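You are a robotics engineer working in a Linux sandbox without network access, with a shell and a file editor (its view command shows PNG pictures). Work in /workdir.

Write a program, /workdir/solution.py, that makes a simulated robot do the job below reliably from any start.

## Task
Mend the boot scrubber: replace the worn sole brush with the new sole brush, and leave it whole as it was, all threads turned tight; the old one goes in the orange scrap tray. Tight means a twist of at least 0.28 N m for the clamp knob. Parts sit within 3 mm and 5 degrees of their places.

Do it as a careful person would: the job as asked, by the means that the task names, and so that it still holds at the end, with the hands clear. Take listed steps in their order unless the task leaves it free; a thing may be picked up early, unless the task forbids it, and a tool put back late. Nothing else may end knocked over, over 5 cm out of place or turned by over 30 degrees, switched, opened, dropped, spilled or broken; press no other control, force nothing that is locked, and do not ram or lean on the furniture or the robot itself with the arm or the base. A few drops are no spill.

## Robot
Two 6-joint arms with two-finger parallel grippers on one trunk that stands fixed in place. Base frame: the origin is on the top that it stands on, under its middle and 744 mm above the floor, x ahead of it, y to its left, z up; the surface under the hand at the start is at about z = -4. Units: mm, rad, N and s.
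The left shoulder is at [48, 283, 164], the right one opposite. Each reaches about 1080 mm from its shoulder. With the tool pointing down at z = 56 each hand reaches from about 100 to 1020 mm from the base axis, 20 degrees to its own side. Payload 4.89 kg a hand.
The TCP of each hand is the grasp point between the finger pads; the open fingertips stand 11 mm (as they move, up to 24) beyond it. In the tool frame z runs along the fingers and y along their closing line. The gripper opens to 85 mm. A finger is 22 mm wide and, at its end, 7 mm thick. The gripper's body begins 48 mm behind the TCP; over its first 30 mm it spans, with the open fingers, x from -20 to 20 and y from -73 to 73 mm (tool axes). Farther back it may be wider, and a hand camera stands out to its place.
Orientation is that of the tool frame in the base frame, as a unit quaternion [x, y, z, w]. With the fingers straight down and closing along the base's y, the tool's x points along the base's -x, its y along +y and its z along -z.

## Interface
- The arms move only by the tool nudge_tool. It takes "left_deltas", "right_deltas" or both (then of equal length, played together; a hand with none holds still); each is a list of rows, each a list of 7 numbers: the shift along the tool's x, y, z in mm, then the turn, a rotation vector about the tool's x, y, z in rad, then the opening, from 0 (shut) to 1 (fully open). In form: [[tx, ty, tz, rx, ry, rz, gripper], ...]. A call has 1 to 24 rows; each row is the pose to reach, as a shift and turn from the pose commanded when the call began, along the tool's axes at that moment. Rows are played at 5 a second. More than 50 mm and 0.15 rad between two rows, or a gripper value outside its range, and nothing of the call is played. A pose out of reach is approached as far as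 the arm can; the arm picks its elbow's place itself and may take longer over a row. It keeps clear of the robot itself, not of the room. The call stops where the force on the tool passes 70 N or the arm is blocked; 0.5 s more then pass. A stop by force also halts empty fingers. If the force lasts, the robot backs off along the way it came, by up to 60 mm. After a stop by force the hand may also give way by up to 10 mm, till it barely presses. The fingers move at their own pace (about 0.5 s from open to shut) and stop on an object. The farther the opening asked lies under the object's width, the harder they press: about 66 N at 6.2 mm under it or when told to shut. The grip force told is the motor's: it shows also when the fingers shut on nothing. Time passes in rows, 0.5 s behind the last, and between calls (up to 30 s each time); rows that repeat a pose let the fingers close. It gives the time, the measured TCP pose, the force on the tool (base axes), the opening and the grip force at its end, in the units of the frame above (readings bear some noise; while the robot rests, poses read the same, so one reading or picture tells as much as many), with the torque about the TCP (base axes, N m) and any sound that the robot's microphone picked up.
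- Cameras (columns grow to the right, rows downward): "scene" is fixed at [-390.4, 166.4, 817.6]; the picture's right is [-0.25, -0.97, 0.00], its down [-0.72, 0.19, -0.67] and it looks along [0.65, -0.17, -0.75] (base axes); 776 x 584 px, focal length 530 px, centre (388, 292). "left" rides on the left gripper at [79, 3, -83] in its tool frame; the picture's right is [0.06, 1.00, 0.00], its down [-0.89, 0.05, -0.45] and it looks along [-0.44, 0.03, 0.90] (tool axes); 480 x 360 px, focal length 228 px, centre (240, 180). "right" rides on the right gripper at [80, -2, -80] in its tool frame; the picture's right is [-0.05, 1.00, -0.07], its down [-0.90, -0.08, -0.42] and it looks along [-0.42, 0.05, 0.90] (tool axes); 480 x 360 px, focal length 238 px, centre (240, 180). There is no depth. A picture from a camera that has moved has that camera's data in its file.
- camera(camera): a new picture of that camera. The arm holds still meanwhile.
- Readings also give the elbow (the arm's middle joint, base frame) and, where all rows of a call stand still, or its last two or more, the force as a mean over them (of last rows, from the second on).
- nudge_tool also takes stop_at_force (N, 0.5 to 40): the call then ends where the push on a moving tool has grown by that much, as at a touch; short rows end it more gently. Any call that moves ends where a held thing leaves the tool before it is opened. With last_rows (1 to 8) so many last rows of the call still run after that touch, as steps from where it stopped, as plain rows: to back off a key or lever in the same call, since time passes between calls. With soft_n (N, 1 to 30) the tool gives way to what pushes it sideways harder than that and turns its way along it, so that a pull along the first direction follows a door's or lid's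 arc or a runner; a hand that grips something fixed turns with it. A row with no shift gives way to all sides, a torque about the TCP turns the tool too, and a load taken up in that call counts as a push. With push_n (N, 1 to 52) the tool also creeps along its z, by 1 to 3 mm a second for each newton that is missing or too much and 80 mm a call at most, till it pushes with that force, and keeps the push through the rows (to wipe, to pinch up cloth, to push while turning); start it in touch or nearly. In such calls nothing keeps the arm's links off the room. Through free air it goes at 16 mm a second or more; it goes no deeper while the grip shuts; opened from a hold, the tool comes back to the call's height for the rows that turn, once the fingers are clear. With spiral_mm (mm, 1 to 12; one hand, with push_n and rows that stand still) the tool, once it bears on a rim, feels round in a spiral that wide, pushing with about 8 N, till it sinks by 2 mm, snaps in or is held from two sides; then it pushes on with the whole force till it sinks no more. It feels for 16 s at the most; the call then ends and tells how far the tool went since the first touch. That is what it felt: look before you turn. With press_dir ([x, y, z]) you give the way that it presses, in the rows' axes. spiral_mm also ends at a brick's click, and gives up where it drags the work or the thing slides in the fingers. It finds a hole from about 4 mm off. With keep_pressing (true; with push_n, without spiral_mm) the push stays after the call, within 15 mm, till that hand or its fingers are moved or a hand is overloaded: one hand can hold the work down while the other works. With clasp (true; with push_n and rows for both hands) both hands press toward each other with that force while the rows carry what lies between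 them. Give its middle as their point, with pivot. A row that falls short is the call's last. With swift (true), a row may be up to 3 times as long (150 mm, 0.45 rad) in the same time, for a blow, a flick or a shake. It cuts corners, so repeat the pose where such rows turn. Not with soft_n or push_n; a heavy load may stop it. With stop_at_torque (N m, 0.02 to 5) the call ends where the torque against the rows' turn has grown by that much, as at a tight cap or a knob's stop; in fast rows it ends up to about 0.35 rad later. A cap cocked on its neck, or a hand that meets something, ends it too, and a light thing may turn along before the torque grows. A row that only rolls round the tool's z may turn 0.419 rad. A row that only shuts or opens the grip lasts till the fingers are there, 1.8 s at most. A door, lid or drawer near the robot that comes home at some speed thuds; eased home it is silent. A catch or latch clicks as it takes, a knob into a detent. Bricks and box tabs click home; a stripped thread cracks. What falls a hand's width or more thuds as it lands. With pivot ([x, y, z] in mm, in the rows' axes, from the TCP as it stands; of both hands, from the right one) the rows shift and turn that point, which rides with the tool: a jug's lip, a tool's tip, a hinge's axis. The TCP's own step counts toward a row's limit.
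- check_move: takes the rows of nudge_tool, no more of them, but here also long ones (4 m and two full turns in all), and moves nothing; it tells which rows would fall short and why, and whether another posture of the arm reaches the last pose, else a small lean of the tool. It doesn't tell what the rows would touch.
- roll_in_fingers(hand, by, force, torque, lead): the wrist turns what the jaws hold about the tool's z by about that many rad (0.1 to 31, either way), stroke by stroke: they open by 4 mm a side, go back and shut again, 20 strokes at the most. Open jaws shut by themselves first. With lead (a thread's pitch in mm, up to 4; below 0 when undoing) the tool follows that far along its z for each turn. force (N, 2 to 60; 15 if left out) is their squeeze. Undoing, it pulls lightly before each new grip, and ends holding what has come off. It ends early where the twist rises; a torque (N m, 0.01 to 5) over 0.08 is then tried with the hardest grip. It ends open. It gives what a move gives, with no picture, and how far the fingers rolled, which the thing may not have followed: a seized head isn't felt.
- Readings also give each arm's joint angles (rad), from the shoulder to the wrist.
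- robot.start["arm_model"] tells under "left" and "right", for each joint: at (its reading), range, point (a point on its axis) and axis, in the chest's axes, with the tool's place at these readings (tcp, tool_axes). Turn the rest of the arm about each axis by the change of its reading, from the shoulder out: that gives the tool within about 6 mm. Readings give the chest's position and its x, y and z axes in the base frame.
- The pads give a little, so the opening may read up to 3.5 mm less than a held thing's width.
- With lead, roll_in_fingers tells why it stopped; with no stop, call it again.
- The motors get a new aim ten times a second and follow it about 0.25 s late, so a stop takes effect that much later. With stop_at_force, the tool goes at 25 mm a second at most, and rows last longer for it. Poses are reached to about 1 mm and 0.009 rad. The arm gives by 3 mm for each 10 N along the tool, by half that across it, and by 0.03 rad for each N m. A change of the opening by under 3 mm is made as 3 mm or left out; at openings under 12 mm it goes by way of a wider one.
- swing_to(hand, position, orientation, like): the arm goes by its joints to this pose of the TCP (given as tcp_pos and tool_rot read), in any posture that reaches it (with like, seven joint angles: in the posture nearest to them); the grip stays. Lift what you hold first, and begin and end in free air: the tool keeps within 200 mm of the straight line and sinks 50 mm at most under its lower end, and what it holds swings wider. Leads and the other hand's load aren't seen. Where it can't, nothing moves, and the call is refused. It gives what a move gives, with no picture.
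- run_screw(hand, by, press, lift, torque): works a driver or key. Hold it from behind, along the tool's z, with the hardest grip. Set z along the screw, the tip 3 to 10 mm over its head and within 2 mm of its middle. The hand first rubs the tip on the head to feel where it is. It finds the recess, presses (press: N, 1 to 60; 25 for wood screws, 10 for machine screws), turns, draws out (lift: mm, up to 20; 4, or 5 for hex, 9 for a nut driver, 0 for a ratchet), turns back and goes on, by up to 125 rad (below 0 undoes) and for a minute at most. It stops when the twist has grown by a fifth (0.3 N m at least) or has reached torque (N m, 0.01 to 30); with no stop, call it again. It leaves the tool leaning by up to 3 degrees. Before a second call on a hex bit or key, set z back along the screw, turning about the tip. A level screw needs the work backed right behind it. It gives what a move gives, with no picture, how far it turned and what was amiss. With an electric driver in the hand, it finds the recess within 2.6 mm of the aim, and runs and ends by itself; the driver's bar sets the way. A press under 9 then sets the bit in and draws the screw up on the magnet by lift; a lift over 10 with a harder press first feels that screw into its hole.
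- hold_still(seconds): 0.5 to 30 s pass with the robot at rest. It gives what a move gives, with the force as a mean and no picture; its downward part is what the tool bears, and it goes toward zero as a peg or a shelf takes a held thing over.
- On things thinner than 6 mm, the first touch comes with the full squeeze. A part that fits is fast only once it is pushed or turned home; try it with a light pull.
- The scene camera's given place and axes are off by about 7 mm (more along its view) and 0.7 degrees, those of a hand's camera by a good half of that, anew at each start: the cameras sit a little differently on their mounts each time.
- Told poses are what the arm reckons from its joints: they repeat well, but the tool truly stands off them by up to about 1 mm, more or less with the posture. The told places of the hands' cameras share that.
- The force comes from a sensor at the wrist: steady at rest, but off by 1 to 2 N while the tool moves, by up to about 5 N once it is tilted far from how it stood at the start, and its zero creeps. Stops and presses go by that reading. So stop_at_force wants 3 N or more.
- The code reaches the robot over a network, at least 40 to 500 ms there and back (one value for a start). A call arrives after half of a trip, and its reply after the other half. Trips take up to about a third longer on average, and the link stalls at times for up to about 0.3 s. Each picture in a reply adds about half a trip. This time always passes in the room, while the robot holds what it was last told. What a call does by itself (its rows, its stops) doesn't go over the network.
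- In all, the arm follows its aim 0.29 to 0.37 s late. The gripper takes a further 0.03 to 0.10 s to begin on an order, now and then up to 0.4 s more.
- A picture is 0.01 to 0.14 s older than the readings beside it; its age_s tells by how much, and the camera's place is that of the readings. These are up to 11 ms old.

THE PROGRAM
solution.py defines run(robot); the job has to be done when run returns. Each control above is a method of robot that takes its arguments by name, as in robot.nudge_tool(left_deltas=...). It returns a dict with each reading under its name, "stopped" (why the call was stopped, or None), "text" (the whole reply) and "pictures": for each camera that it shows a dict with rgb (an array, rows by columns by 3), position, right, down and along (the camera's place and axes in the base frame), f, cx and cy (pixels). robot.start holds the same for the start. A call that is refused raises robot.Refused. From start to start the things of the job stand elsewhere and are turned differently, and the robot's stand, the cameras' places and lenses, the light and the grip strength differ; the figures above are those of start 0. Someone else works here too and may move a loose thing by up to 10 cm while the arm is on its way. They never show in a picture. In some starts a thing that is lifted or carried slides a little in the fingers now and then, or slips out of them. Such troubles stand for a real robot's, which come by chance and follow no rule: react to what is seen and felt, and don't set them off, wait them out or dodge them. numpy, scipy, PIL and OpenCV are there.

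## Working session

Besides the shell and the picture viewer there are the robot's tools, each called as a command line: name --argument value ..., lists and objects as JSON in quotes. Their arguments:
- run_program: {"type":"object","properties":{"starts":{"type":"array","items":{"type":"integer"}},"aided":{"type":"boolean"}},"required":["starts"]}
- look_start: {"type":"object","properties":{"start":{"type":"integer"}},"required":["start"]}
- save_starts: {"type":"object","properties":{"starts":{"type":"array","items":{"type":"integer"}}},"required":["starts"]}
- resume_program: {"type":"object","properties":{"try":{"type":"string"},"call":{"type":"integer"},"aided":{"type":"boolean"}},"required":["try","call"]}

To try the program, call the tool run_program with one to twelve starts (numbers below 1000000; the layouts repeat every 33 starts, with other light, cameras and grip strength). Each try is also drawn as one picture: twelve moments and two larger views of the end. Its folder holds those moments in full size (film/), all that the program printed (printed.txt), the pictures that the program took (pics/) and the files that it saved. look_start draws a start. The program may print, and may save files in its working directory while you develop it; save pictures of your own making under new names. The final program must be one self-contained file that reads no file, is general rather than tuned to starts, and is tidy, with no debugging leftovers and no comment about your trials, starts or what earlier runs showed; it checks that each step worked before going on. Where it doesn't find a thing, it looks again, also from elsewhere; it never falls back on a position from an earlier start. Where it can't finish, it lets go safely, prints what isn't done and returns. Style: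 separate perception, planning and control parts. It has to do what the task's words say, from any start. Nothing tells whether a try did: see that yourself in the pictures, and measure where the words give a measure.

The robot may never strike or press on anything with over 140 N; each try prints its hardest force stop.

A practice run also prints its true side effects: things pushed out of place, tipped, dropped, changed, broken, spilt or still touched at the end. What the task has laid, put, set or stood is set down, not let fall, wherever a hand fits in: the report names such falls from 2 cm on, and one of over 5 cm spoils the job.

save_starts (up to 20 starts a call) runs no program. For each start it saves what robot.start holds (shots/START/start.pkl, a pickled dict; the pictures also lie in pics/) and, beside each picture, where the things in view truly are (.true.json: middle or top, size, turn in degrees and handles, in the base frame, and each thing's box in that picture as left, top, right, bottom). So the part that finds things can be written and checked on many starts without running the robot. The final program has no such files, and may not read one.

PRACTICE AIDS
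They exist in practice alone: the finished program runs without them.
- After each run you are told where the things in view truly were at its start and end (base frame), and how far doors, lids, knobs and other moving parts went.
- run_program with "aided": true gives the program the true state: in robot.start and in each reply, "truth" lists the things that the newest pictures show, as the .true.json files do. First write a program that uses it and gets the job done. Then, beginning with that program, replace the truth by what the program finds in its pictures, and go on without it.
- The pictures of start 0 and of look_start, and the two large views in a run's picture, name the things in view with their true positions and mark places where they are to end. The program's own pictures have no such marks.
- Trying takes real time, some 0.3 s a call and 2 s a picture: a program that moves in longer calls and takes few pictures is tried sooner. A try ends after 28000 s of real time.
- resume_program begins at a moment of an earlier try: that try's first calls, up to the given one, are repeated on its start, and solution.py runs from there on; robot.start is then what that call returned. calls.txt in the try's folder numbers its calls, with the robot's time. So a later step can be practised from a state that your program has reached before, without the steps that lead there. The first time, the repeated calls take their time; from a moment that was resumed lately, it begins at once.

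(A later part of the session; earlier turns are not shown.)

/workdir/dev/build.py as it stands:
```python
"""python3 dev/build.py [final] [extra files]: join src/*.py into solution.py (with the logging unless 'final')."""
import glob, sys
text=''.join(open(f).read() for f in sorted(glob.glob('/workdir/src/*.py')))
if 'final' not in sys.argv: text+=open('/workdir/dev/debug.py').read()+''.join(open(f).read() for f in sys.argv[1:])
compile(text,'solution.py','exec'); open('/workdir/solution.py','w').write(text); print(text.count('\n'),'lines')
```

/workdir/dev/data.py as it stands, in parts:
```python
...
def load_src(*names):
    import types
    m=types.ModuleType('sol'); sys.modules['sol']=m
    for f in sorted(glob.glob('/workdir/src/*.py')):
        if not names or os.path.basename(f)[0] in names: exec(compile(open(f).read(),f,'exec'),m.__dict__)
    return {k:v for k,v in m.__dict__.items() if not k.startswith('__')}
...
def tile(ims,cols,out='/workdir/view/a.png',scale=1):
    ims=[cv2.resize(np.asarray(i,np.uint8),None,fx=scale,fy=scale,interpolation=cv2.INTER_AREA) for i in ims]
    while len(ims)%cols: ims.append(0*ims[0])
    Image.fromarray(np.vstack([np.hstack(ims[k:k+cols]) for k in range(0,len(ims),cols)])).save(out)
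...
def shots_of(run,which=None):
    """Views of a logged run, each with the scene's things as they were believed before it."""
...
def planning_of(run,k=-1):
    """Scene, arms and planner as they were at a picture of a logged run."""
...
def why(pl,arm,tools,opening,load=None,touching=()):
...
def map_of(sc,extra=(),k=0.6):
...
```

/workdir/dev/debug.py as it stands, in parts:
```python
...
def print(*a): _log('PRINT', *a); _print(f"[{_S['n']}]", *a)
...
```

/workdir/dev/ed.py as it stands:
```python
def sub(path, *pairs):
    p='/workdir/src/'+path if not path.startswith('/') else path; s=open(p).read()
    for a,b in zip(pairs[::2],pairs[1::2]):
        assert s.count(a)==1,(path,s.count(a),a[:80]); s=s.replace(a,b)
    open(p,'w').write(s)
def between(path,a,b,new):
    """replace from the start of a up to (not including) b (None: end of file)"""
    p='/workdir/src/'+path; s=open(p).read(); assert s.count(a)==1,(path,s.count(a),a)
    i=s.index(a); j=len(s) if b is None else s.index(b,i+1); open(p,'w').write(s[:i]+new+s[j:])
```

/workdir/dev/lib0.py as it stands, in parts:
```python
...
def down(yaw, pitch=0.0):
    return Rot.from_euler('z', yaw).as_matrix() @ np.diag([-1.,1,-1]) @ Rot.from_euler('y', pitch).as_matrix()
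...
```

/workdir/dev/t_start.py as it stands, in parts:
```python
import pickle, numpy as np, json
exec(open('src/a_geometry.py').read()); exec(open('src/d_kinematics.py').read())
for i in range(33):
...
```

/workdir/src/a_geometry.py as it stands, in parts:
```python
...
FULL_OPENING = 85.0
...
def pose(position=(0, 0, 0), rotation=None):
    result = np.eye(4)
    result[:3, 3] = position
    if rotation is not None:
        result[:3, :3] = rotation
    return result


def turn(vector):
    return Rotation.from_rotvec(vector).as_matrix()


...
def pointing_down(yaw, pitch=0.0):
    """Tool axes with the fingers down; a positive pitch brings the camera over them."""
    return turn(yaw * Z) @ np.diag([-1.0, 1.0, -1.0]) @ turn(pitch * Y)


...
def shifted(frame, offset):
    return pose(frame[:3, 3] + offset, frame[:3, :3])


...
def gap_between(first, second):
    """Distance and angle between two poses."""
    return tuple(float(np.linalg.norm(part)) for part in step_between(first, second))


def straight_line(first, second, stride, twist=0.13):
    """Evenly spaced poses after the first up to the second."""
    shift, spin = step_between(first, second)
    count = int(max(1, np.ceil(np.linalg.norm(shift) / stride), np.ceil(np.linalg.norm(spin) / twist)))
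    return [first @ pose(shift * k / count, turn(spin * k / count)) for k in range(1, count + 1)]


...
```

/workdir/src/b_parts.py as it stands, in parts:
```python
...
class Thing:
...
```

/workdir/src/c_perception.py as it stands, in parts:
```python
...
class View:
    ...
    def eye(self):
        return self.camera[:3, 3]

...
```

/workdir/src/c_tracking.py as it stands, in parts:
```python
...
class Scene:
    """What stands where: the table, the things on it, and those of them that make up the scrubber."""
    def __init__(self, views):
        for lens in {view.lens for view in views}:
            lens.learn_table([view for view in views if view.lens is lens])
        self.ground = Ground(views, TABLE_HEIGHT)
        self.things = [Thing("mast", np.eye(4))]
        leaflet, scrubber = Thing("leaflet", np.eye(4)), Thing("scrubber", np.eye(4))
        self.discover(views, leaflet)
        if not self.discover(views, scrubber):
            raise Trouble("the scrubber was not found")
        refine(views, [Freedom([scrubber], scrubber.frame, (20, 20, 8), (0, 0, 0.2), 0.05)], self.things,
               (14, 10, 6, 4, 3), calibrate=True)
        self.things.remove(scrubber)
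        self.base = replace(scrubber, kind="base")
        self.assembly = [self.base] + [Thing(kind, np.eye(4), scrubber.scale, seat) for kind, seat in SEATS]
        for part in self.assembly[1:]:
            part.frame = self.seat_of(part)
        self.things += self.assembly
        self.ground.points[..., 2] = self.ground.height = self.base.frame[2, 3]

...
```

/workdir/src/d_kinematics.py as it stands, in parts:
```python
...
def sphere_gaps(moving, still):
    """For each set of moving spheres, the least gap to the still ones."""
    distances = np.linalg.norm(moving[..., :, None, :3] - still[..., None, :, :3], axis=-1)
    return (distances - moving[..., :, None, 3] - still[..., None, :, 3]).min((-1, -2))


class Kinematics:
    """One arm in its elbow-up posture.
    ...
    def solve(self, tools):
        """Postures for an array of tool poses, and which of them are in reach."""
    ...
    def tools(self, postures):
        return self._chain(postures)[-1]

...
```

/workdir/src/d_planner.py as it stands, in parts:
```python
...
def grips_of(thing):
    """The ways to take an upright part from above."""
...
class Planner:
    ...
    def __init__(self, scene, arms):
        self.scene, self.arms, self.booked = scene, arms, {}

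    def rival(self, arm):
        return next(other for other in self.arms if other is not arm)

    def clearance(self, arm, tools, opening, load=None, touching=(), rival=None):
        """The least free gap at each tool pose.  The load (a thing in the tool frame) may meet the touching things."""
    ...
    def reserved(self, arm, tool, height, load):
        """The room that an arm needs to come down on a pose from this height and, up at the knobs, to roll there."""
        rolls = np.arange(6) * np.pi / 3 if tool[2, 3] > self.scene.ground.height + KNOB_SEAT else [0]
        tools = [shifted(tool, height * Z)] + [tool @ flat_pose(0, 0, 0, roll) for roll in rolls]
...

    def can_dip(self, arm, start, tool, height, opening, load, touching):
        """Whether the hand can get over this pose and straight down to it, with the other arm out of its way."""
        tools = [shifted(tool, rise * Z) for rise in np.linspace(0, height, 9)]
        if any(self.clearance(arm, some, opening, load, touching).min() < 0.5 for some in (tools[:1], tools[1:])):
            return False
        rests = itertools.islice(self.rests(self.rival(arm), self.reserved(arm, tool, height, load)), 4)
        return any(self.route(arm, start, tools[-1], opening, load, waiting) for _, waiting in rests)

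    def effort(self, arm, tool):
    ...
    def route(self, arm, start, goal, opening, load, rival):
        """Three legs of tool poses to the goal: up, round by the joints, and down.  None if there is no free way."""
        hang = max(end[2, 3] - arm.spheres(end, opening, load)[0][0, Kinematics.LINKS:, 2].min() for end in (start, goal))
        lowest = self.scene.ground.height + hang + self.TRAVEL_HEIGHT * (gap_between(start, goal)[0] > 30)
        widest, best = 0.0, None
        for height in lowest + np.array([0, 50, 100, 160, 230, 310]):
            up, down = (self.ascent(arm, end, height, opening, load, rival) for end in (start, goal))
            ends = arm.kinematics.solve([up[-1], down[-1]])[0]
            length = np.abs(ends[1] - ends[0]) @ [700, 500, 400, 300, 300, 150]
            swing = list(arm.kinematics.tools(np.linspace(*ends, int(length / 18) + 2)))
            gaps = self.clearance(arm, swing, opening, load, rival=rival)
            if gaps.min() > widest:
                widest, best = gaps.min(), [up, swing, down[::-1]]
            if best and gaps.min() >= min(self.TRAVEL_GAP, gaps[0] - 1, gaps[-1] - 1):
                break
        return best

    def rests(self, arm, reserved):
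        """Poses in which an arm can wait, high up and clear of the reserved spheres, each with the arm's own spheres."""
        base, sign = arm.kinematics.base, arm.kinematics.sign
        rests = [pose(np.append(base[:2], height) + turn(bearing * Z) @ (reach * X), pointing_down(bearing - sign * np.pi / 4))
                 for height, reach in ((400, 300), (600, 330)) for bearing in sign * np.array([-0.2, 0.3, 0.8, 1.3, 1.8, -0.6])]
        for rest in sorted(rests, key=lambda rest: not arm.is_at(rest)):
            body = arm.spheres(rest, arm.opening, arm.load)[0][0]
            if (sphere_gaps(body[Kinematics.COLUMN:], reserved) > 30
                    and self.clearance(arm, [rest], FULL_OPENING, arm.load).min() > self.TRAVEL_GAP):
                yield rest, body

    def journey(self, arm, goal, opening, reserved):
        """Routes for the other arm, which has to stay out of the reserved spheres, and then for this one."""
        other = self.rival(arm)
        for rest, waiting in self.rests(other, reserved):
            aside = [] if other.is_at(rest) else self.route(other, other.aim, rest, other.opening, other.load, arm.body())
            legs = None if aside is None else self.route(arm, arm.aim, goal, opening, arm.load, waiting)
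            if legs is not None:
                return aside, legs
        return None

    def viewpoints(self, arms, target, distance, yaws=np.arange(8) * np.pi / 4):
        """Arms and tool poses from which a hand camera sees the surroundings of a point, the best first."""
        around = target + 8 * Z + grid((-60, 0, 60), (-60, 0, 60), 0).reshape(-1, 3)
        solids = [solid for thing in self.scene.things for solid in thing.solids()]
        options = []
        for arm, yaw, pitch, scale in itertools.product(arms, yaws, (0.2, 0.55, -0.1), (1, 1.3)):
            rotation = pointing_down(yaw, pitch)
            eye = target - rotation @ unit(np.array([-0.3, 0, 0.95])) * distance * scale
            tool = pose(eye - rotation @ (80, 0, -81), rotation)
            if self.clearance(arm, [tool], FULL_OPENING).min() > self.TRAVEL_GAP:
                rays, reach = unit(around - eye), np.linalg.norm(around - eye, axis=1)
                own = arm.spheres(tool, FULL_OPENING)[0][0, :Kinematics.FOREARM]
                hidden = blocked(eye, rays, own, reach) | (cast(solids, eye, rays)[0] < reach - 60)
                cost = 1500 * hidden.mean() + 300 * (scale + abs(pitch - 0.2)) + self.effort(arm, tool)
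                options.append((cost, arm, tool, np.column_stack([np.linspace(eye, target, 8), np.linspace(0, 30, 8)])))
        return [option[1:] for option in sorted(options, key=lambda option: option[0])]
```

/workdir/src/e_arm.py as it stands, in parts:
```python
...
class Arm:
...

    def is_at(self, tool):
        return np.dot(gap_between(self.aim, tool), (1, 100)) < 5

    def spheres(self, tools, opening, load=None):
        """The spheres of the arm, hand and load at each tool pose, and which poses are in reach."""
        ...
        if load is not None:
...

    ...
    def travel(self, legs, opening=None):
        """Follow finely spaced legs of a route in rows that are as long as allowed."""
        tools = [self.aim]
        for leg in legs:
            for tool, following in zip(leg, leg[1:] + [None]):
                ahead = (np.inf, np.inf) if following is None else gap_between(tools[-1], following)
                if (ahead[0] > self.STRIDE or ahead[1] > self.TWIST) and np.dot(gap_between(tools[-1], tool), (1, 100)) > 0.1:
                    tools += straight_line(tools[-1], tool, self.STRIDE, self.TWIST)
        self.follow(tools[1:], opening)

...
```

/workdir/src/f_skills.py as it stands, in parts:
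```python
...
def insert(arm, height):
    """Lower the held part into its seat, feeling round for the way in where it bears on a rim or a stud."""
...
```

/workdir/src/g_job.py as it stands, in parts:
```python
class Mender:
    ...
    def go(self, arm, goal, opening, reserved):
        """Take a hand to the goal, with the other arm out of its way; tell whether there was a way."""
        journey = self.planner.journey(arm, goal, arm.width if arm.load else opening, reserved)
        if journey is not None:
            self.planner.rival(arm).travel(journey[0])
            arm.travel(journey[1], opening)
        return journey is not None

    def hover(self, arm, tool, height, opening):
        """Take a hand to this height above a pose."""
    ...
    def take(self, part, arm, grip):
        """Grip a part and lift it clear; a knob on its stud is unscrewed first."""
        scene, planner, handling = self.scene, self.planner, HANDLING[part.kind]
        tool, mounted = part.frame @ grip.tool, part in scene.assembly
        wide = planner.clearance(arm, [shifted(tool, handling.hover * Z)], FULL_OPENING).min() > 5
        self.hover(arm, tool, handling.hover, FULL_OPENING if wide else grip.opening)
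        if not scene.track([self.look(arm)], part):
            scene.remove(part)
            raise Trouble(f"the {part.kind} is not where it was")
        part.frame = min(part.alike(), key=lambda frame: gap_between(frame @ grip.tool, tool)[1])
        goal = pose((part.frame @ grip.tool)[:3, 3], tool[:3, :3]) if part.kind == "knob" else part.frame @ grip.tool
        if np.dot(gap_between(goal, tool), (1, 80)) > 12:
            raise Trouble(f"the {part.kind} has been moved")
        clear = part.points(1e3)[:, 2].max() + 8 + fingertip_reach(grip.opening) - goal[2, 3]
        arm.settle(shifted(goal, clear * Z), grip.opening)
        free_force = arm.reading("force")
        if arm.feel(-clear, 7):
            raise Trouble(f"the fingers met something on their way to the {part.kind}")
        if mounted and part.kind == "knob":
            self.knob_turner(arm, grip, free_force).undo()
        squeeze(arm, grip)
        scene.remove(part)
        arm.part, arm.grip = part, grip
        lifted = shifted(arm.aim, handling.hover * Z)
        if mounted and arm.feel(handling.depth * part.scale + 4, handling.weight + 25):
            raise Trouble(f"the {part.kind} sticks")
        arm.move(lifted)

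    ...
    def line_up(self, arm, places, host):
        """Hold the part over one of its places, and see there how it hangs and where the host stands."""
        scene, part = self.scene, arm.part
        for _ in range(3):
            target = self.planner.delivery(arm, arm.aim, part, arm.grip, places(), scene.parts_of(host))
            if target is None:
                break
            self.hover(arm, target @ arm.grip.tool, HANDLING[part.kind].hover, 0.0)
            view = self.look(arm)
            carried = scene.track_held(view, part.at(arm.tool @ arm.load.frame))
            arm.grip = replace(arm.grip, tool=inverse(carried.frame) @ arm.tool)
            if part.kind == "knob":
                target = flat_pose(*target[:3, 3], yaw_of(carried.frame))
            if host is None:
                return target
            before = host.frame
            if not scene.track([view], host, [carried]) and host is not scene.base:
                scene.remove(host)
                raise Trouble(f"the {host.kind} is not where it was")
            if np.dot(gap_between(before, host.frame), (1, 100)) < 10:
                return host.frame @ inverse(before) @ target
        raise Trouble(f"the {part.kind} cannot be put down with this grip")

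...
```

```bash
cd /workdir && cat dev/ed.py dev/data.py dev/sim.py dev/t10.py
```

```text
def sub(path, *pairs):
    p='/workdir/src/'+path if not path.startswith('/') else path; s=open(p).read()
    for a,b in zip(pairs[::2],pairs[1::2]):
        assert s.count(a)==1,(path,s.count(a),a[:80]); s=s.replace(a,b)
    open(p,'w').write(s)
def between(path,a,b,new):
    """replace from the start of a up to (not including) b (None: end of file)"""
    p='/workdir/src/'+path; s=open(p).read(); assert s.count(a)==1,(path,s.count(a),a)
    i=s.index(a); j=len(s) if b is None else s.index(b,i+1); open(p,'w').write(s[:i]+new+s[j:])
"""Loading of saved pictures and truth for offline work."""
import pickle, json, glob, os, re, sys
import numpy as np, cv2
from PIL import Image
def load_src(*names):
    import types
    m=types.ModuleType('sol'); sys.modules['sol']=m
    for f in sorted(glob.glob('/workdir/src/*.py')):
        if not names or os.path.basename(f)[0] in names: exec(compile(open(f).read(),f,'exec'),m.__dict__)
    return {k:v for k,v in m.__dict__.items() if not k.startswith('__')}
def start_of(i): return pickle.load(open(f'/workdir/shots/{i}/start.pkl','rb'))
def truth_of(i):
    out={}
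    for c in ('scene','left','right'):
        for t in json.load(open(f'/workdir/shots/{i}/pics/000_{c}.true.json'))['things']:
            if 'centre' in t: out[(t['name'],tuple(t['centre']))]=t
    return list(out.values())
def picture(f):
    d=json.load(open(f[:-4]+'.json')); d['rgb']=np.array(Image.open(f).convert('RGB')); return d
def cam_pose(p):
    from scipy.spatial.transform import Rotation
    T=np.eye(4); T[:3,:3]=Rotation.from_matrix(np.column_stack([p['right'],p['down'],p['along']])).as_matrix(); T[:3,3]=p['position']; return T
def tool_pose(r,k):
    from scipy.spatial.transform import Rotation
    T=np.eye(4); T[:3,:3]=Rotation.from_quat(r[k+'_tool_rot']).as_matrix(); T[:3,3]=r[k+'_tcp_pos']; return T
def tool_of_picture(i,k,p):
    s=start_of(i); mount=np.linalg.inv(tool_pose(s,k))@cam_pose(s['pictures'][k]); return cam_pose(p)@np.linalg.inv(mount)
KIND={'scrubber base':'base','new sole brush':'new brush','worn sole brush':'worn brush','scraper frame':'frame','side brush':'side brush','clamp knob':'knob','scrap tray':'tray'}
def true_things(truth,s=None):
    import sol
    s=s or next(t['size'][0]/290 for t in truth if t['name']=='scrubber base')
    out=[]
    for t in truth:
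        if t['name'] in KIND:
            k=KIND[t['name']]; F=sol.flat_pose(*t['centre'][:2],t['centre'][2]-t['size'][2]/2,np.radians(t['yaw']))
            if k=='side brush': F=F@sol.pose((-18*s,0,0))
            out.append(sol.Thing(k,F,t['size'][1]/232 if k=='tray' else s))
    return out
def views_of(d,opening=85,only=None):
    """Views of a run's pictures (no start pictures)."""
    import sol
    i=int(d.split('start')[1]); st=start_of(i); out=[]
    K={k:sol.Kinematics(st['arm_model'][k],np.array(st['chest position'])) for k in sol.SIDES}
    lens={k:sol.Lens() for k in sol.SIDES}
    fs=[f for f in sorted(glob.glob(d+'/pics/*t.png')) if '000_' not in f]
    sides=[f.split('_')[-1][:-4] for f in fs]; pics=[picture(f) for f in fs]
    tools=[tool_of_picture(i,k,p) for k,p in zip(sides,pics)]
    order=range(len(fs)) if only is None else only
    for n in order:
        k,T=sides[n],tools[n]; body=[]
        for m in ([n,n^1] if '017_' in d else [n]):
            hs=sol.hand_spheres(opening)
            if m==n: hs=hs[:0]
            hs[:,:3]=sol.apply(tools[m],hs[:,:3]); kk=K[sides[m]]
            body+=[hs+[0,0,0,3],kk.spheres(kk.solve(tools[m])[0],np.zeros((0,4)))[0][:-4]+[0,0,0,10]]
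        v=sol.View(pics[n],lens[k],T,opening,np.concatenate(body)); v.side=k; v.file=fs[n]; out.append(v)
    return out
PAL=np.array([(200,190,170),(120,170,255),(110,110,160),(0,0,0),(110,80,50),(0,160,60),(255,120,0),(220,0,0),(240,220,40)],float)
def class_picture(v):
    import sol; sh=np.tensordot(np.linalg.inv(sol.KINSHIP),v.shares,1)
    im=np.einsum('kij,kc->ijc',sh,PAL)+(1-sh.sum(0))[...,None]*[255,0,255]
    return (im*(0.45+0.55*v.clear[...,None])).astype(np.uint8)
def tile(ims,cols,out='/workdir/view/a.png',scale=1):
    ims=[cv2.resize(np.asarray(i,np.uint8),None,fx=scale,fy=scale,interpolation=cv2.INTER_AREA) for i in ims]
    while len(ims)%cols: ims.append(0*ims[0])
    Image.fromarray(np.vstack([np.hstack(ims[k:k+cols]) for k in range(0,len(ims),cols)])).save(out)
def overlay(v,things,k=2,others=(),fingers=True):
    import sol
    im=cv2.resize((v.image*(0.7+0.3*v.clear[...,None])).astype(np.uint8),None,fx=k,fy=k,interpolation=cv2.INTER_CUBIC)
    for t in list(things)+[sol.Thing('fingers',v.tool)]*(fingers and v.opening>84):
        o=sol.Outline(v,t,[x for x in list(things)+list(others) if x is not t])
        if not len(o.points): continue
        off,w=o.measure(3); px=v.project(o.points)
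        for p,n,d,ww in zip(px,o.normals,off,w):
            if np.abs(p).max()>2000: continue
            a=tuple(np.round((p+0.5)*k-0.5).astype(int)); b=tuple(np.round((p+n*d+0.5)*k-0.5).astype(int))
            if ww>0.3: cv2.line(im,a,b,(0,255,255),1)
            cv2.circle(im,a,1,(255,0,255) if ww>0.3 else (0,80,255),-1)
    return im
class Shot: pass
def shots_of(run,which=None):
    """Views of a logged run, each with the scene's things as they were believed before it."""
    import sol
    d=f'/workdir/runs/{run}'; out=[]
    recs=pickle.load(open(d+'/views.pkl','rb')); fs=[f for f in sorted(glob.glob(d+'/pics/*t.png')) if '000_' not in f]
    for r,f in zip(recs,fs):
        if which is not None and not (which(r) if callable(which) else r['n'] in which): continue
        s=Shot(); s.n=r['n']; s.run=run; s.rec=r
        last=[x for x in recs if x['side']==r['side']][-1]
        lens=sol.Lens(last['colour'].copy(),last['error'].copy())
        s.view=sol.View(dict(r['picture'],rgb=np.array(Image.open(f).convert('RGB'))),lens,r['tool'],r['opening'],r['body'])
        s.things=[sol.Thing(k,F,sc,*m) for k,F,sc,_,*m in r['things']]; s.assembly=[t for t,x in zip(s.things,r['things']) if x[3]]
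        s.load=r['load'] and sol.Thing(r['load'][0],r['tool']@r['load'][1],r['load'][2]); s.truth=r['truth']; out.append(s)
    return out
def planning_of(run,k=-1):
    """Scene, arms and planner as they were at a picture of a logged run."""
    import sol, types
    recs=pickle.load(open(f'/workdir/runs/{run}/views.pkl','rb')); r=recs[k]
    views=[s.view for s in shots_of(run,[x['n'] for x in recs[:4]])]
    for v in views: v.lens.learn_table(views[views.index(v)%2::2])
    sc=sol.Scene.__new__(sol.Scene); sc.ground=sol.Ground(views,sol.TABLE_HEIGHT)
    sc.things=[sol.Thing(k,sol.pose(F[:3,3],sol.Rotation.from_matrix(F[:3,:3]).as_matrix()),s,*m) for k,F,s,_,*m in r['things']]; sc.assembly=[t for t,x in zip(sc.things,r['things']) if x[3]]
    sc.base=next(t for t in sc.things if t.kind=='base'); sc.ground.points[...,2]=sc.ground.height=sc.base.frame[2,3]
    link=sol.Link(types.SimpleNamespace(start=start_of(0))); arms=[sol.Arm(link,s) for s in sol.SIDES]
    for a,T in zip(arms,r['tools']): set_arm(a,T)
    return sc,arms,sol.Planner(sc,arms)
def set_arm(a,T):
    import sol
    a.aim=T; a.link.readings[a.side+'_tcp_pos']=T[:3,3]; a.link.readings[a.side+'_tool_rot']=sol.Rotation.from_matrix(T[:3,:3]).as_quat()
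def why(pl,arm,tools,opening,load=None,touching=()):
    import sol
    K=arm.kinematics; balls,reached=arm.spheres(tools,opening,load); bare=K.LINKS+len(sol.hand_spheres(opening))
    g={'reach':np.where(reached,99,-99).min(),'rival':(sol.sphere_gaps(balls,pl.rival(arm).body()[:K.COLUMN])-25).min(),
       'own':(sol.sphere_gaps(balls[:,K.FOREARM:bare],balls[:,:K.UPPER_ARM])-28).min(),'ownload':(sol.sphere_gaps(balls[:,K.LINKS:],balls[:,:K.FOREARM])-10).min()}
    balls[:,:K.LINKS,3]+=10; balls=balls[:,K.COLUMN:]; bare-=K.COLUMN; gr=pl.scene.ground
    g['wall']=(gr.wall-10-balls[...,:3]@gr.backward-balls[...,3]).min(); g['table']=(balls[...,2]-balls[...,3]-gr.height)[:,:bare].min()
    for i,t in enumerate(pl.scene.things):
        near=balls[:,:bare] if t in touching else balls
        g[f'{t.kind}{i}']=min((s.distance(near[...,:3])-near[...,3]).min() for s in t.solids())
    return {k:round(float(v),1) for k,v in g.items() if v<3}
def map_of(sc,extra=(),k=0.6):
    import sol
    g=sc.ground; im=np.where(g.bare[...,None],(225,220,205),np.where(g.top[...,None],(170,170,170),(90,90,90))).astype(np.uint8)
    im=cv2.resize(im,None,fx=5*k,fy=5*k,interpolation=cv2.INTER_NEAREST)
    for t in list(sc.things)+list(extra):
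        for s in sorted(t.solids(),key=lambda s:s.frame[2,3]):
            p=(s.lattice(8)[:,1::-1]-g.points[0,0,1::-1])*k
            cv2.fillConvexPoly(im,cv2.convexHull(np.int32(p)),PAL[sol.COLOUR_INDEX[s.colour]].tolist())
    return im[::-1,::-1][int(200*k):int(1150*k),int(150*k):int(1750*k)].copy()
"""Runs the job's planning on a surveyed scene with a make-believe robot: python3 dev/sim.py [-v] runs..."""
import sys,time; sys.path.insert(0,'/workdir/dev')
from data import *
globals().update(load_src()); import sol
V='-v' in sys.argv; np.set_printoptions(precision=0,suppress=True)
def fake_play(self,tools,openings=None,**o):
    op=np.broadcast_to(self.opening if openings is None else openings,len(tools)); set_arm(self,tools[-1]); self.opening=float(op[-1])
    self.link.readings[self.side+'_width']=max(self.opening,self.grip.width if self.part else 0); ST['rows']+=len(tools)
    assert self.kinematics.solve(tools)[1].all(),'out of reach'
    return {'stopped':None}
sol.Arm.play=fake_play
def fake_squeeze(arm,grip): arm.opening=0.; arm.link.readings[arm.side+'_width']=grip.width
sol.squeeze=fake_squeeze
sol.lower_onto=lambda arm,h,*a:arm.play([shifted(arm.aim,(h-arm.aim[2,3])*Z)]) and True
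sol.insert=lambda arm,h:sol.lower_onto(arm,h)
sol.KnobTurner.undo=sol.KnobTurner.run_down=lambda s:ST['log'].append('(%.1f)'%(s.yaws[1]-s.yaws[0]))
sol.Mender.look=lambda s,a:None
sol.Scene.track=lambda *a,**k:True
sol.Scene.track_held=lambda s,v,t,*a:t
_take=sol.Mender.take
def take(s,part,arm,grip): ST['log'].append(f"{part.kind[:2]}:{arm.side[0]}{grip.cost:.0f}".rstrip('0') if grip.cost==0 else f"{part.kind[:2]}:{arm.side[0]}{grip.cost:.0f}"); _take(s,part,arm,grip)
sol.Mender.take=take
_scrap=sol.Mender.scrap
def scrap(s,*a): ST['map']=map_of(s.scene,k=0.3); _scrap(s,*a)
sol.Mender.scrap=scrap
sol.print=lambda *a:ST['log'].append('['+' '.join(map(str,a))+']')
def simulate(run,change=None):
    global ST; ST={'rows':0,'log':[],'map':None}; t=time.time()
    m=Mender.__new__(Mender); m.to_do=[0]*9; recs=pickle.load(open(f'/workdir/runs/{run}/views.pkl','rb'))
    k=next(i for i,r in enumerate(recs) if any(x[0]=='new brush' for x in r['things']))
    m.scene,m.arms,m.planner=planning_of(run,k); m.link=m.arms[0].link
    for p,(_,seat) in zip(m.scene.assembly[1:],SEATS): p.seat=seat
    get=lambda k:next(t for t in m.scene.things if t.kind==k)
    if change: change(m)
    m.survey=lambda:(get('tray'),get('new brush'))
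    try: m.mend(); ok='OK  '
    except (Trouble,AssertionError) as e: ok='FAIL'; ST['log'].append(str(e)); ST['map']=map_of(m.scene,k=0.3)
    print(run,ok,ST['rows'],'rows %.0fs'%(time.time()-t),' '.join(ST['log'])[:400],flush=True); return m,ST
if __name__=='__main__':
    maps=[simulate(r.split('/')[-1])[1]['map'] for r in sys.argv[1:] if r[0]!='-']
    tile(maps,4)
import sys; sys.path.insert(0,'dev')
import sim; from sim import *
def journey(pl,arm,goal,opening,reserved,J=sol.Planner.journey):
    R=sol.Planner.route; n=[0]
    def route(s,a,st,g,o,load,rival=None):
        t=time.time(); r=R(s,a,st,g,o,load,rival)
        if r is None:
            print('no route',a.side,a.part and a.part.kind,a.aim[:3,3],g[:3,3],np.degrees(a.kinematics.solve([a.aim,g])[0]).tolist(),s.clearance(a,[a.aim,g],o,a.load,rival=rival),why(s,a,[a.aim],o,a.load),why(s,a,[g],o,a.load),'%.1fs'%(time.time()-t)); n[0]+=1
            if n[0]>2: raise AssertionError
        return r
    sol.Planner.route=route
    print('journey',arm.side,goal[:3,3],len(list(pl.rests(pl.rival(arm),reserved))))
    try: return J(pl,arm,goal,opening,reserved)
    finally: sol.Planner.route=R
sol.Planner.journey=journey
tile([simulate(r)[1]['map'] for r in sys.argv[1:]],2,scale=1.5)
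```

```bash
cd /workdir && python3 - <<'E'
import sys; sys.path.insert(0,'dev')
from ed import *
sub('c_tracking.py','self.things = [Thing("mast", np.eye(4))]\n','self.things, self.assembly = [Thing("mast", np.eye(4))], []\n')
E
cat > dev/smoke.py <<'E'
import sys; sys.path.insert(0,'/workdir/dev')
from data import *
globals().update(load_src())
sh=shots_of('023_start3'); sc=Scene([s.view for s in sh[:4]]); print([t.kind for t in sc.things])
E
python3 dev/smoke.py && timeout 500 python3 dev/t10.py 023_start0 | tail -12 | cut -c1-420
```

```text
['mast', 'leaflet', 'base', 'worn brush', 'frame', 'side brush', 'side brush', 'knob', 'knob']
no route left None [308. 251. 400.] [-15. 741. 600.] [[-7.851250547228734, -29.379954738876904, 103.43503250462652, 5.21243611884342e-16, 3.7395978249784563e-16, 71.52621716062069], [127.08662477115858, -12.158841545788158, 60.11143614639335, 0.0, 0.0, 68.9542216476104]] [30. 30.] {} {} 0.4s
journey right [  25. -150.   76.] 4
journey right [  25. -150.   76.] 4
journey right [175. 250.  76.] 2
no route left None [308. 251. 400.] [ -8. 712. 400.] [[-7.851250547228734, -29.379954738876904, 103.43503250462652, 5.21243611884342e-16, 3.7395978249784563e-16, 71.52621716062069], [129.65862028416885, -29.37995473887691, 103.43503250462652, 0.0, 0.0, 71.52621716062065]] [30. 21.] {} {} 0.3s
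no route left None [308. 251. 400.] [-15. 741. 600.] [[-7.851250547228734, -29.379954738876904, 103.43503250462652, 5.21243611884342e-16, 3.7395978249784563e-16, 71.52621716062069], [127.08662477115858, -12.158841545788158, 60.11143614639335, 0.0, 0.0, 68.9542216476104]] [30. 30.] {} {} 0.3s
journey right [  25. -150.   76.] 4
journey right [  25. -150.   76.] 4
journey right [175. 250.  76.] 2
no route left None [308. 251. 400.] [ -8. 712. 400.] [[-7.851250547228734, -29.379954738876904, 103.43503250462652, 5.21243611884342e-16, 3.7395978249784563e-16, 71.52621716062069], [129.65862028416885, -29.37995473887691, 103.43503250462652, 0.0, 0.0, 71.52621716062065]] [30. 21.] {} {} 0.3s
no route left None [308. 251. 400.] [-15. 741. 600.] [[-7.851250547228734, -29.379954738876904, 103.43503250462652, 5.21243611884342e-16, 3.7395978249784563e-16, 71.52621716062069], [127.08662477115858, -12.158841545788158, 60.11143614639335, 0.0, 0.0, 68.9542216476104]] [30. 30.] {} {} 0.4s
023_start0 FAIL 394 rows 16s kn:r (5.6) kn:r (5.6) [Trying again: there is no free way for the right arm.] kn:r [Trying again: there is no free way for the right arm.] kn:r [Trying again: there is no free way for the right arm.] kn:r [Trying again: there is no free way for the right arm.] kn:r [Trying again: there is no free way for the right arm.] kn:r [Trying again: there is no free way for the right arm.] kn:r [Tr
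```

```bash
cd /workdir && python3 - <<'E'
import sys; sys.path.insert(0,'dev')
from ed import *
sub('d_planner.py','''        rests = itertools.islice(self.rests(self.rival(arm), self.reserved(arm, tool, height, load)), 4)
        return any(self.route(arm, start, tools[-1], opening, load, waiting) for _, waiting in rests)
''','''        rests = list(itertools.islice(self.rests(self.rival(arm), self.reserved(arm, tool, height, load)), 4))
        return bool(rests and self.route(arm, start, tools[-1], opening, load, None)
                    and any(self.route(arm, start, tools[-1], opening, load, waiting) for _, waiting in rests))
''','''        """Three legs of tool poses to the goal: up, round by the joints, and down.  None if there is no free way."""
''','''        """Legs of tool poses to the goal: up, round by the joints, and down.  None if there is no free way."""
        if coincide(start, goal):
            return [[goal]]
''','not arm.is_at(rest)','not coincide(arm.aim, rest)')
between('d_planner.py','    def journey(','    def viewpoints(','''    def journey(self, arm, goal, opening, reserved):
        """Three routes: this arm steps back if it must, the other one leaves the reserved spheres, this one goes to the goal."""
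        other = self.rival(arm)
        for start, body in itertools.chain([(arm.aim, arm.body())], itertools.islice(self.rests(arm, other.body()), 3)):
            back = self.route(arm, arm.aim, start, opening, arm.load, other.body())
            for rest, waiting in itertools.islice(self.rests(other, reserved), 6 if back else 0):
                aside = self.route(other, other.aim, rest, other.opening, other.load, body)
                onward = aside and self.route(arm, start, goal, opening, arm.load, waiting)
                if onward:
                    return back, aside, onward
        return None

''')
sub('e_arm.py','''    def is_at(self, tool):
        return np.dot(gap_between(self.aim, tool), (1, 100)) < 5

''','','''and np.dot(gap_between(tools[-1], tool), (1, 100)) > 0.1:''','''and not coincide(tools[-1], tool, 0.1):''')
sub('a_geometry.py','''def straight_line(''','''def coincide(first, second, tolerance=5.0):
    """Whether two poses put the points within 100 mm of them in about the same places."""
    return np.dot(gap_between(first, second), (1, 100)) < tolerance


def straight_line(''')
sub('g_job.py','''        if journey is not None:
            self.planner.rival(arm).travel(journey[0])
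            arm.travel(journey[1], opening)
''','''        if journey is not None:
            back, aside, onward = journey
            arm.travel(back, opening)
            self.planner.rival(arm).travel(aside)
            arm.travel(onward, opening)
''','if np.dot(gap_between(goal, tool), (1, 80)) > 12:','if not coincide(goal, tool, 13):','if np.dot(gap_between(before, host.frame), (1, 100)) < 10:','if coincide(before, host.frame, 10):')
E
python3 dev/build.py; (timeout 550 python3 dev/sim.py 023_start0 023_start14 023_start25 023_start12 > /tmp/s1 & timeout 550 python3 dev/sim.py 023_start3 023_start4 023_start19 > /tmp/s2; wait; cat /tmp/s1 /tmp/s2)
```

```text
1691 lines
023_start0 FAIL 394 rows 36s kn:r (5.6) kn:r (5.6) [Trying again: there is no free way for the right arm.] kn:r [Trying again: there is no free way for the right arm.] kn:r [Trying again: there is no free way for the right arm.] kn:r [Trying again: there is no free way for the right arm.] kn:r [Trying again: there is no free way for the right arm.] kn:r [Trying again: there is no free way for the right arm.] kn:r [Trying agai
023_start14 OK   733 rows 41s kn:r (5.6) kn:r (5.6) si:r si:l fr:l wo:r ne:r fr:l si:r si:r kn:r (5.6) kn:r (5.6)
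023_start25 OK   683 rows 26s kn:r (5.6) kn:r (5.6) si:r si:l fr:r wo:l ne:r fr:r si:l si:r kn:r (5.6) kn:r (5.6)
023_start12 OK   736 rows 27s kn:r (5.6) kn:l (5.6) si:r si:r fr:l wo:l ne:r fr:l si:r si:r kn:l (5.6) kn:r (5.6)
023_start3 OK   779 rows 41s kn:r (5.6) kn:l (5.6) si:r si:l fr:l96 wo:l ne:l fr:l96 si:l si:r kn:l (5.6) kn:r (5.6)
023_start4 OK   704 rows 45s kn:r (5.6) kn:l (5.6) si:r si:l fr:r96 wo:l ne:r fr:r96 si:l si:r kn:l (5.6) kn:r (5.6)
023_start19 OK   839 rows 27s kn:r (5.6) kn:r (5.6) si:l si:l fr:r96 wo:l ne:l fr:r96 si:l si:r kn:r (5.6) kn:r (5.6)
```

```bash
cd /workdir && cat > dev/t12.py <<'E'
import sys; sys.path.insert(0,'/workdir/dev')
from data import *
globals().update(load_src()); np.set_printoptions(precision=0,suppress=True)
sc,arms,pl=planning_of('023_start0'); a=arms[0]
print(sc.ground.wall,sc.ground.backward*100)
for e in ([127,-12,60,0,0,69],[130,-29,103,0,0,71]):
  for p in np.linspace([-8,-29,103,0,0,71],e,10):
    print(p,why(pl,a,a.kinematics.tools(np.radians(p)),85))
tile([map_of(sc,k=.4)],1)
E
python3 dev/t12.py
```

```text
553.5635719407849 [84. 54.  0.]
[ -8. -29. 103.   0.   0.  71.] {}
[  7. -27.  98.   0.   0.  71.] {'wall': -3.3}
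[ 22. -25.  93.   0.   0.  71.] {'wall': -64.1}
[ 37. -23.  89.   0.   0.  70.] {'wall': -103.0}
[ 52. -21.  84.   0.   0.  70.] {'wall': -116.4}
[ 67. -20.  79.   0.   0.  70.] {'wall': -109.3}
[ 82. -18.  74.   0.   0.  70.] {'wall': -85.4}
[ 97. -16.  70.   0.   0.  69.] {'wall': -40.1}
[112. -14.  65.   0.   0.  69.] {}
[127. -12.  60.   0.   0.  69.] {}
[ -8. -29. 103.   0.   0.  71.] {}
[  7. -29. 103.   0.   0.  71.] {'wall': 1.1}
[ 23. -29. 103.   0.   0.  71.] {'wall': -54.3}
[ 38. -29. 103.   0.   0.  71.] {'wall': -87.6}
[ 53. -29. 103.   0.   0.  71.] {'wall': -96.7}
[ 69. -29. 103.   0.   0.  71.] {'wall': -87.3}
[ 84. -29. 103.   0.   0.  71.] {'wall': -63.1}
[ 99. -29. 103.   0.   0.  71.] {'wall': -19.4}
[115. -29. 103.   0.   0.  71.] {}
[130. -29. 103.   0.   0.  71.] {}
```

View /workdir/start0/pics/000_scene.png

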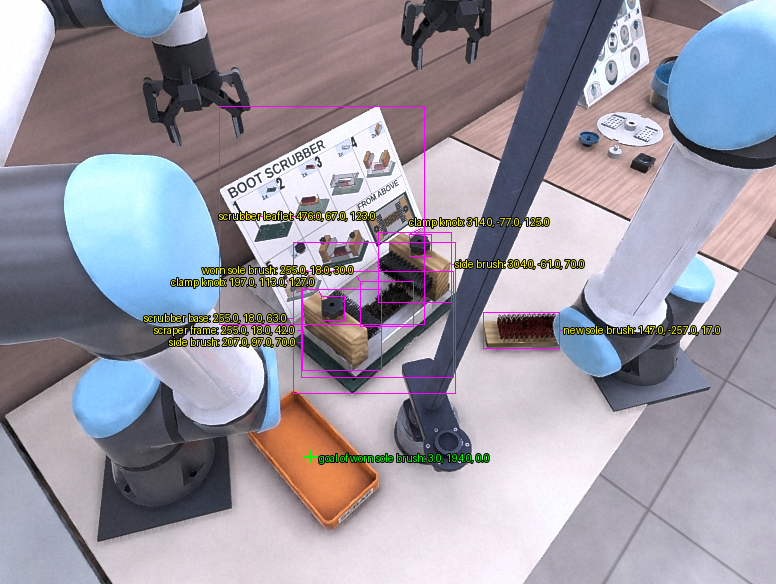

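```bash
cd /workdir && python3 - <<'E'
import sys; sys.path.insert(0,'dev')
from ed import *
between('d_planner.py','    def rests(','    def journey(','''    def reachable_rests(self, arm):
        """Poses high up round an arm's base to which it can swing."""
        base, sign = arm.kinematics.base, arm.kinematics.sign
        rests = [pose(np.append(base[:2], height) + turn(bearing * Z) @ (reach * X), pointing_down(bearing - sign * np.pi / 4))
                 for height, reach in ((400, 300), (600, 330)) for bearing in sign * np.array([-0.2, 0.3, 0.8, 1.3, 1.8, -0.6])]
        return [rest for rest in rests if self.clearance(arm, [rest], FULL_OPENING).min() > self.TRAVEL_GAP
                and self.route(arm, arm.aim, rest, FULL_OPENING, None, None)]

    def rests(self, arm, reserved):
        """Poses in which an arm can wait clear of the reserved spheres, each with the arm's own spheres."""
        for rest in sorted(self.resting[arm], key=lambda rest: not coincide(arm.aim, rest)):
            body = arm.spheres(rest, arm.opening, arm.load)[0][0]
            if sphere_gaps(body[Kinematics.COLUMN:], reserved) > 30:
                yield rest, body

''')
sub('d_planner.py','''        self.scene, self.arms, self.booked = scene, arms, {}
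''','''        self.scene, self.arms, self.booked = scene, arms, {}
        self.resting = {arm: self.reachable_rests(arm) for arm in arms}
''')
E
python3 dev/build.py; (timeout 550 python3 dev/sim.py 023_start0 023_start14 023_start25 023_start12 023_start8 023_start10 > /tmp/s1 & timeout 550 python3 dev/sim.py 023_start3 023_start4 023_start19 023_start22 023_start24 023_start29 > /tmp/s2; wait; cat /tmp/s1 /tmp/s2)
```

```text
1696 lines
023_start0 OK   698 rows 22s kn:r (5.6) kn:r (5.6) si:r si:l fr:r wo:l ne:r100 fr:r si:l si:r kn:r (5.6) kn:r (5.6)
023_start14 OK   694 rows 39s kn:r (5.6) kn:r (5.6) si:r si:l fr:l wo:r ne:r fr:l si:r si:r kn:r (5.6) kn:r (5.6)
023_start25 OK   683 rows 24s kn:r (5.6) kn:r (5.6) si:r si:l fr:r wo:l ne:r fr:r si:l si:r kn:r (5.6) kn:r (5.6)
023_start12 OK   736 rows 22s kn:r (5.6) kn:l (5.6) si:r si:r fr:l wo:l ne:r fr:l si:r si:r kn:l (5.6) kn:r (5.6)
023_start8 FAIL 363 rows 62s kn:r (5.6) kn:l (5.6) si:r si:l fr:l wo:l the new brush could not be moved to its place
023_start10 FAIL 375 rows 18s kn:r (5.6) kn:l (5.6) si:r si:r fr:l wo:r the new brush could not be moved to its place
023_start3 OK   779 rows 39s kn:r (5.6) kn:l (5.6) si:r si:l fr:l96 wo:l ne:l fr:l96 si:l si:r kn:l (5.6) kn:r (5.6)
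023_start4 OK   704 rows 42s kn:r (5.6) kn:l (5.6) si:r si:l fr:r96 wo:l ne:r fr:r96 si:l si:r kn:l (5.6) kn:r (5.6)
023_start19 OK   839 rows 21s kn:r (5.6) kn:r (5.6) si:l si:l fr:r96 wo:l ne:l fr:r96 si:l si:r kn:r (5.6) kn:r (5.6)
023_start22 OK   755 rows 84s kn:r (5.6) kn:l (5.6) si:r si:l fr:r wo:r ne:r100 fr:r si:l si:r kn:l (5.6) kn:r (5.6)
023_start24 OK   809 rows 26s kn:r (5.6) kn:l (5.6) si:l si:l fr:r wo:l ne:r fr:r si:l si:r kn:l (5.6) kn:r (5.6)
023_start29 OK   780 rows 33s kn:l (5.6) kn:l (5.6) si:r si:l fr:r96 wo:l ne:r fr:r96 si:l si:r kn:l (5.6) kn:l (5.6)
```

```bash
cd /workdir && cat > dev/t12.py <<'E'
import sys; sys.path.insert(0,'/workdir/dev')
from data import *
globals().update(load_src()); np.set_printoptions(precision=0,suppress=True)
ms=[]
for r in sys.argv[1:]:
  sc,arms,pl=planning_of(r); a=arms[1]
  print(sc.ground.wall,sc.ground.backward*100,a.aim[:3,3],np.degrees(a.kinematics.solve(a.aim)[0]),[x[:3,3] for x in pl.resting[a]], [t.frame[:3,3] for t in sc.things if t.kind=='new brush'])
  for e in ([-130,-29,103,0,0,-71],):
    print([(p[0].round(),why(pl,a,a.kinematics.tools(np.radians(p)),85)) for p in np.linspace([8,-29,103,0,0,-71],e,10)])
  ms.append(map_of(sc,k=.4))
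tile(ms,2)
E
python3 dev/t12.py 023_start8 023_start10
```

```text
732.2339158229297 [100.  -7.   0.] [319. -79. 202.] [[ 28. -11. 123.   1.  11.  96.]] [array([ 354., -360.,  400.]), array([ 347., -509.,  400.]), array([ 269., -635.,  400.]), array([ 140., -709.,  400.]), array([  -8., -712.,  400.]), array([ 308., -251.,  400.]), array([ 383., -354.,  600.]), array([ 375., -517.,  600.]), array([ 290., -657.,  600.]), array([ 148., -738.,  600.]), array([ -15., -741.,  600.]), array([ 332., -234.,  600.])] [array([ 198., -296.,   -8.])]
[(np.float64(8.0), {}), (np.float64(-7.0), {}), (np.float64(-23.0), {}), (np.float64(-38.0), {}), (np.float64(-53.0), {}), (np.float64(-69.0), {}), (np.float64(-84.0), {}), (np.float64(-99.0), {}), (np.float64(-115.0), {}), (np.float64(-130.0), {})]
689.9100848551175 [ 99. -11.   0.] [ 322. -187.  194.] [[ 11. -22. 131.  -2.  11.  79.]] [array([ 354., -360.,  400.]), array([ 347., -509.,  400.]), array([ 269., -635.,  400.]), array([ 140., -709.,  400.]), array([  -8., -712.,  400.]), array([ 308., -251.,  400.]), array([ 383., -354.,  600.]), array([ 375., -517.,  600.]), array([ 290., -657.,  600.]), array([ 148., -738.,  600.]), array([ -15., -741.,  600.]), array([ 332., -234.,  600.])] [array([ 241., -418.,   -8.])]
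[(np.float64(8.0), {}), (np.float64(-7.0), {}), (np.float64(-23.0), {}), (np.float64(-38.0), {}), (np.float64(-53.0), {}), (np.float64(-69.0), {}), (np.float64(-84.0), {}), (np.float64(-99.0), {}), (np.float64(-115.0), {}), (np.float64(-130.0), {})]
```

```bash
cd /workdir && cat > dev/t12.py <<'E'
import sys; sys.path.insert(0,'/workdir/dev')
from data import *
globals().update(load_src()); np.set_printoptions(precision=0,suppress=True)
for r in sys.argv[1:]:
  sc,arms,pl=planning_of(r); a=arms[0]; b=next(t for t in sc.things if t.kind=='new brush')
  for g in sorted(grips_of(b),key=lambda g:g.cost)[:8]:
    T=b.frame@g.tool; w=why(pl,a,[shifted(T,h*Z) for h in (0,50,100)],g.opening)
    res=pl.reserved(a,T,100,None)
    print(g.cost,w,[(x[:3,3],int(pl.clearance(a,[shifted(T,100*Z)],g.opening,rival=body)[0]),bool(pl.route(a,a.aim,shifted(T,100*Z),g.opening,None,body))) for x,body in pl.rests(arms[1],res)] if not w else '')
E
python3 dev/t12.py 023_start8 023_start10 | cut -c1-500 | sed 's/array//g'
```

```text
0.0 {} [(([ -15., -741.,  600.]), 30, True)]
0.0 {} [(([  -8., -712.,  400.]), 22, False), (([ -15., -741.,  600.]), 19, True)]
100.0 {} [(([ -15., -741.,  600.]), 11, True)]
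100.0 {} [(([  -8., -712.,  400.]), 26, True), (([ -15., -741.,  600.]), 30, True), (([ 332., -234.,  600.]), 30, True)]
100.0 {} [(([ -15., -741.,  600.]), 30, True), (([ 332., -234.,  600.]), 30, True)]
100.0 {'rival': -11.8} 
100.0 {} [(([ -15., -741.,  600.]), 23, True)]
100.0 {} [(([  -8., -712.,  400.]), 5, False), (([ -15., -741.,  600.]), 5, True)]
0.0 {'reach': -99.0} 
0.0 {'reach': -99.0} 
100.0 {} [(([ 383., -354.,  600.]), 8, True), (([ 332., -234.,  600.]), 23, True)]
100.0 {'reach': -99.0, 'table': -2.8, 'new brush10': -3.6} 
100.0 {'reach': -99.0} 
100.0 {'reach': -99.0, 'rival': -1.4} 
100.0 {'reach': -99.0} 
100.0 {'reach': -99.0, 'rival': -1.4} 
```

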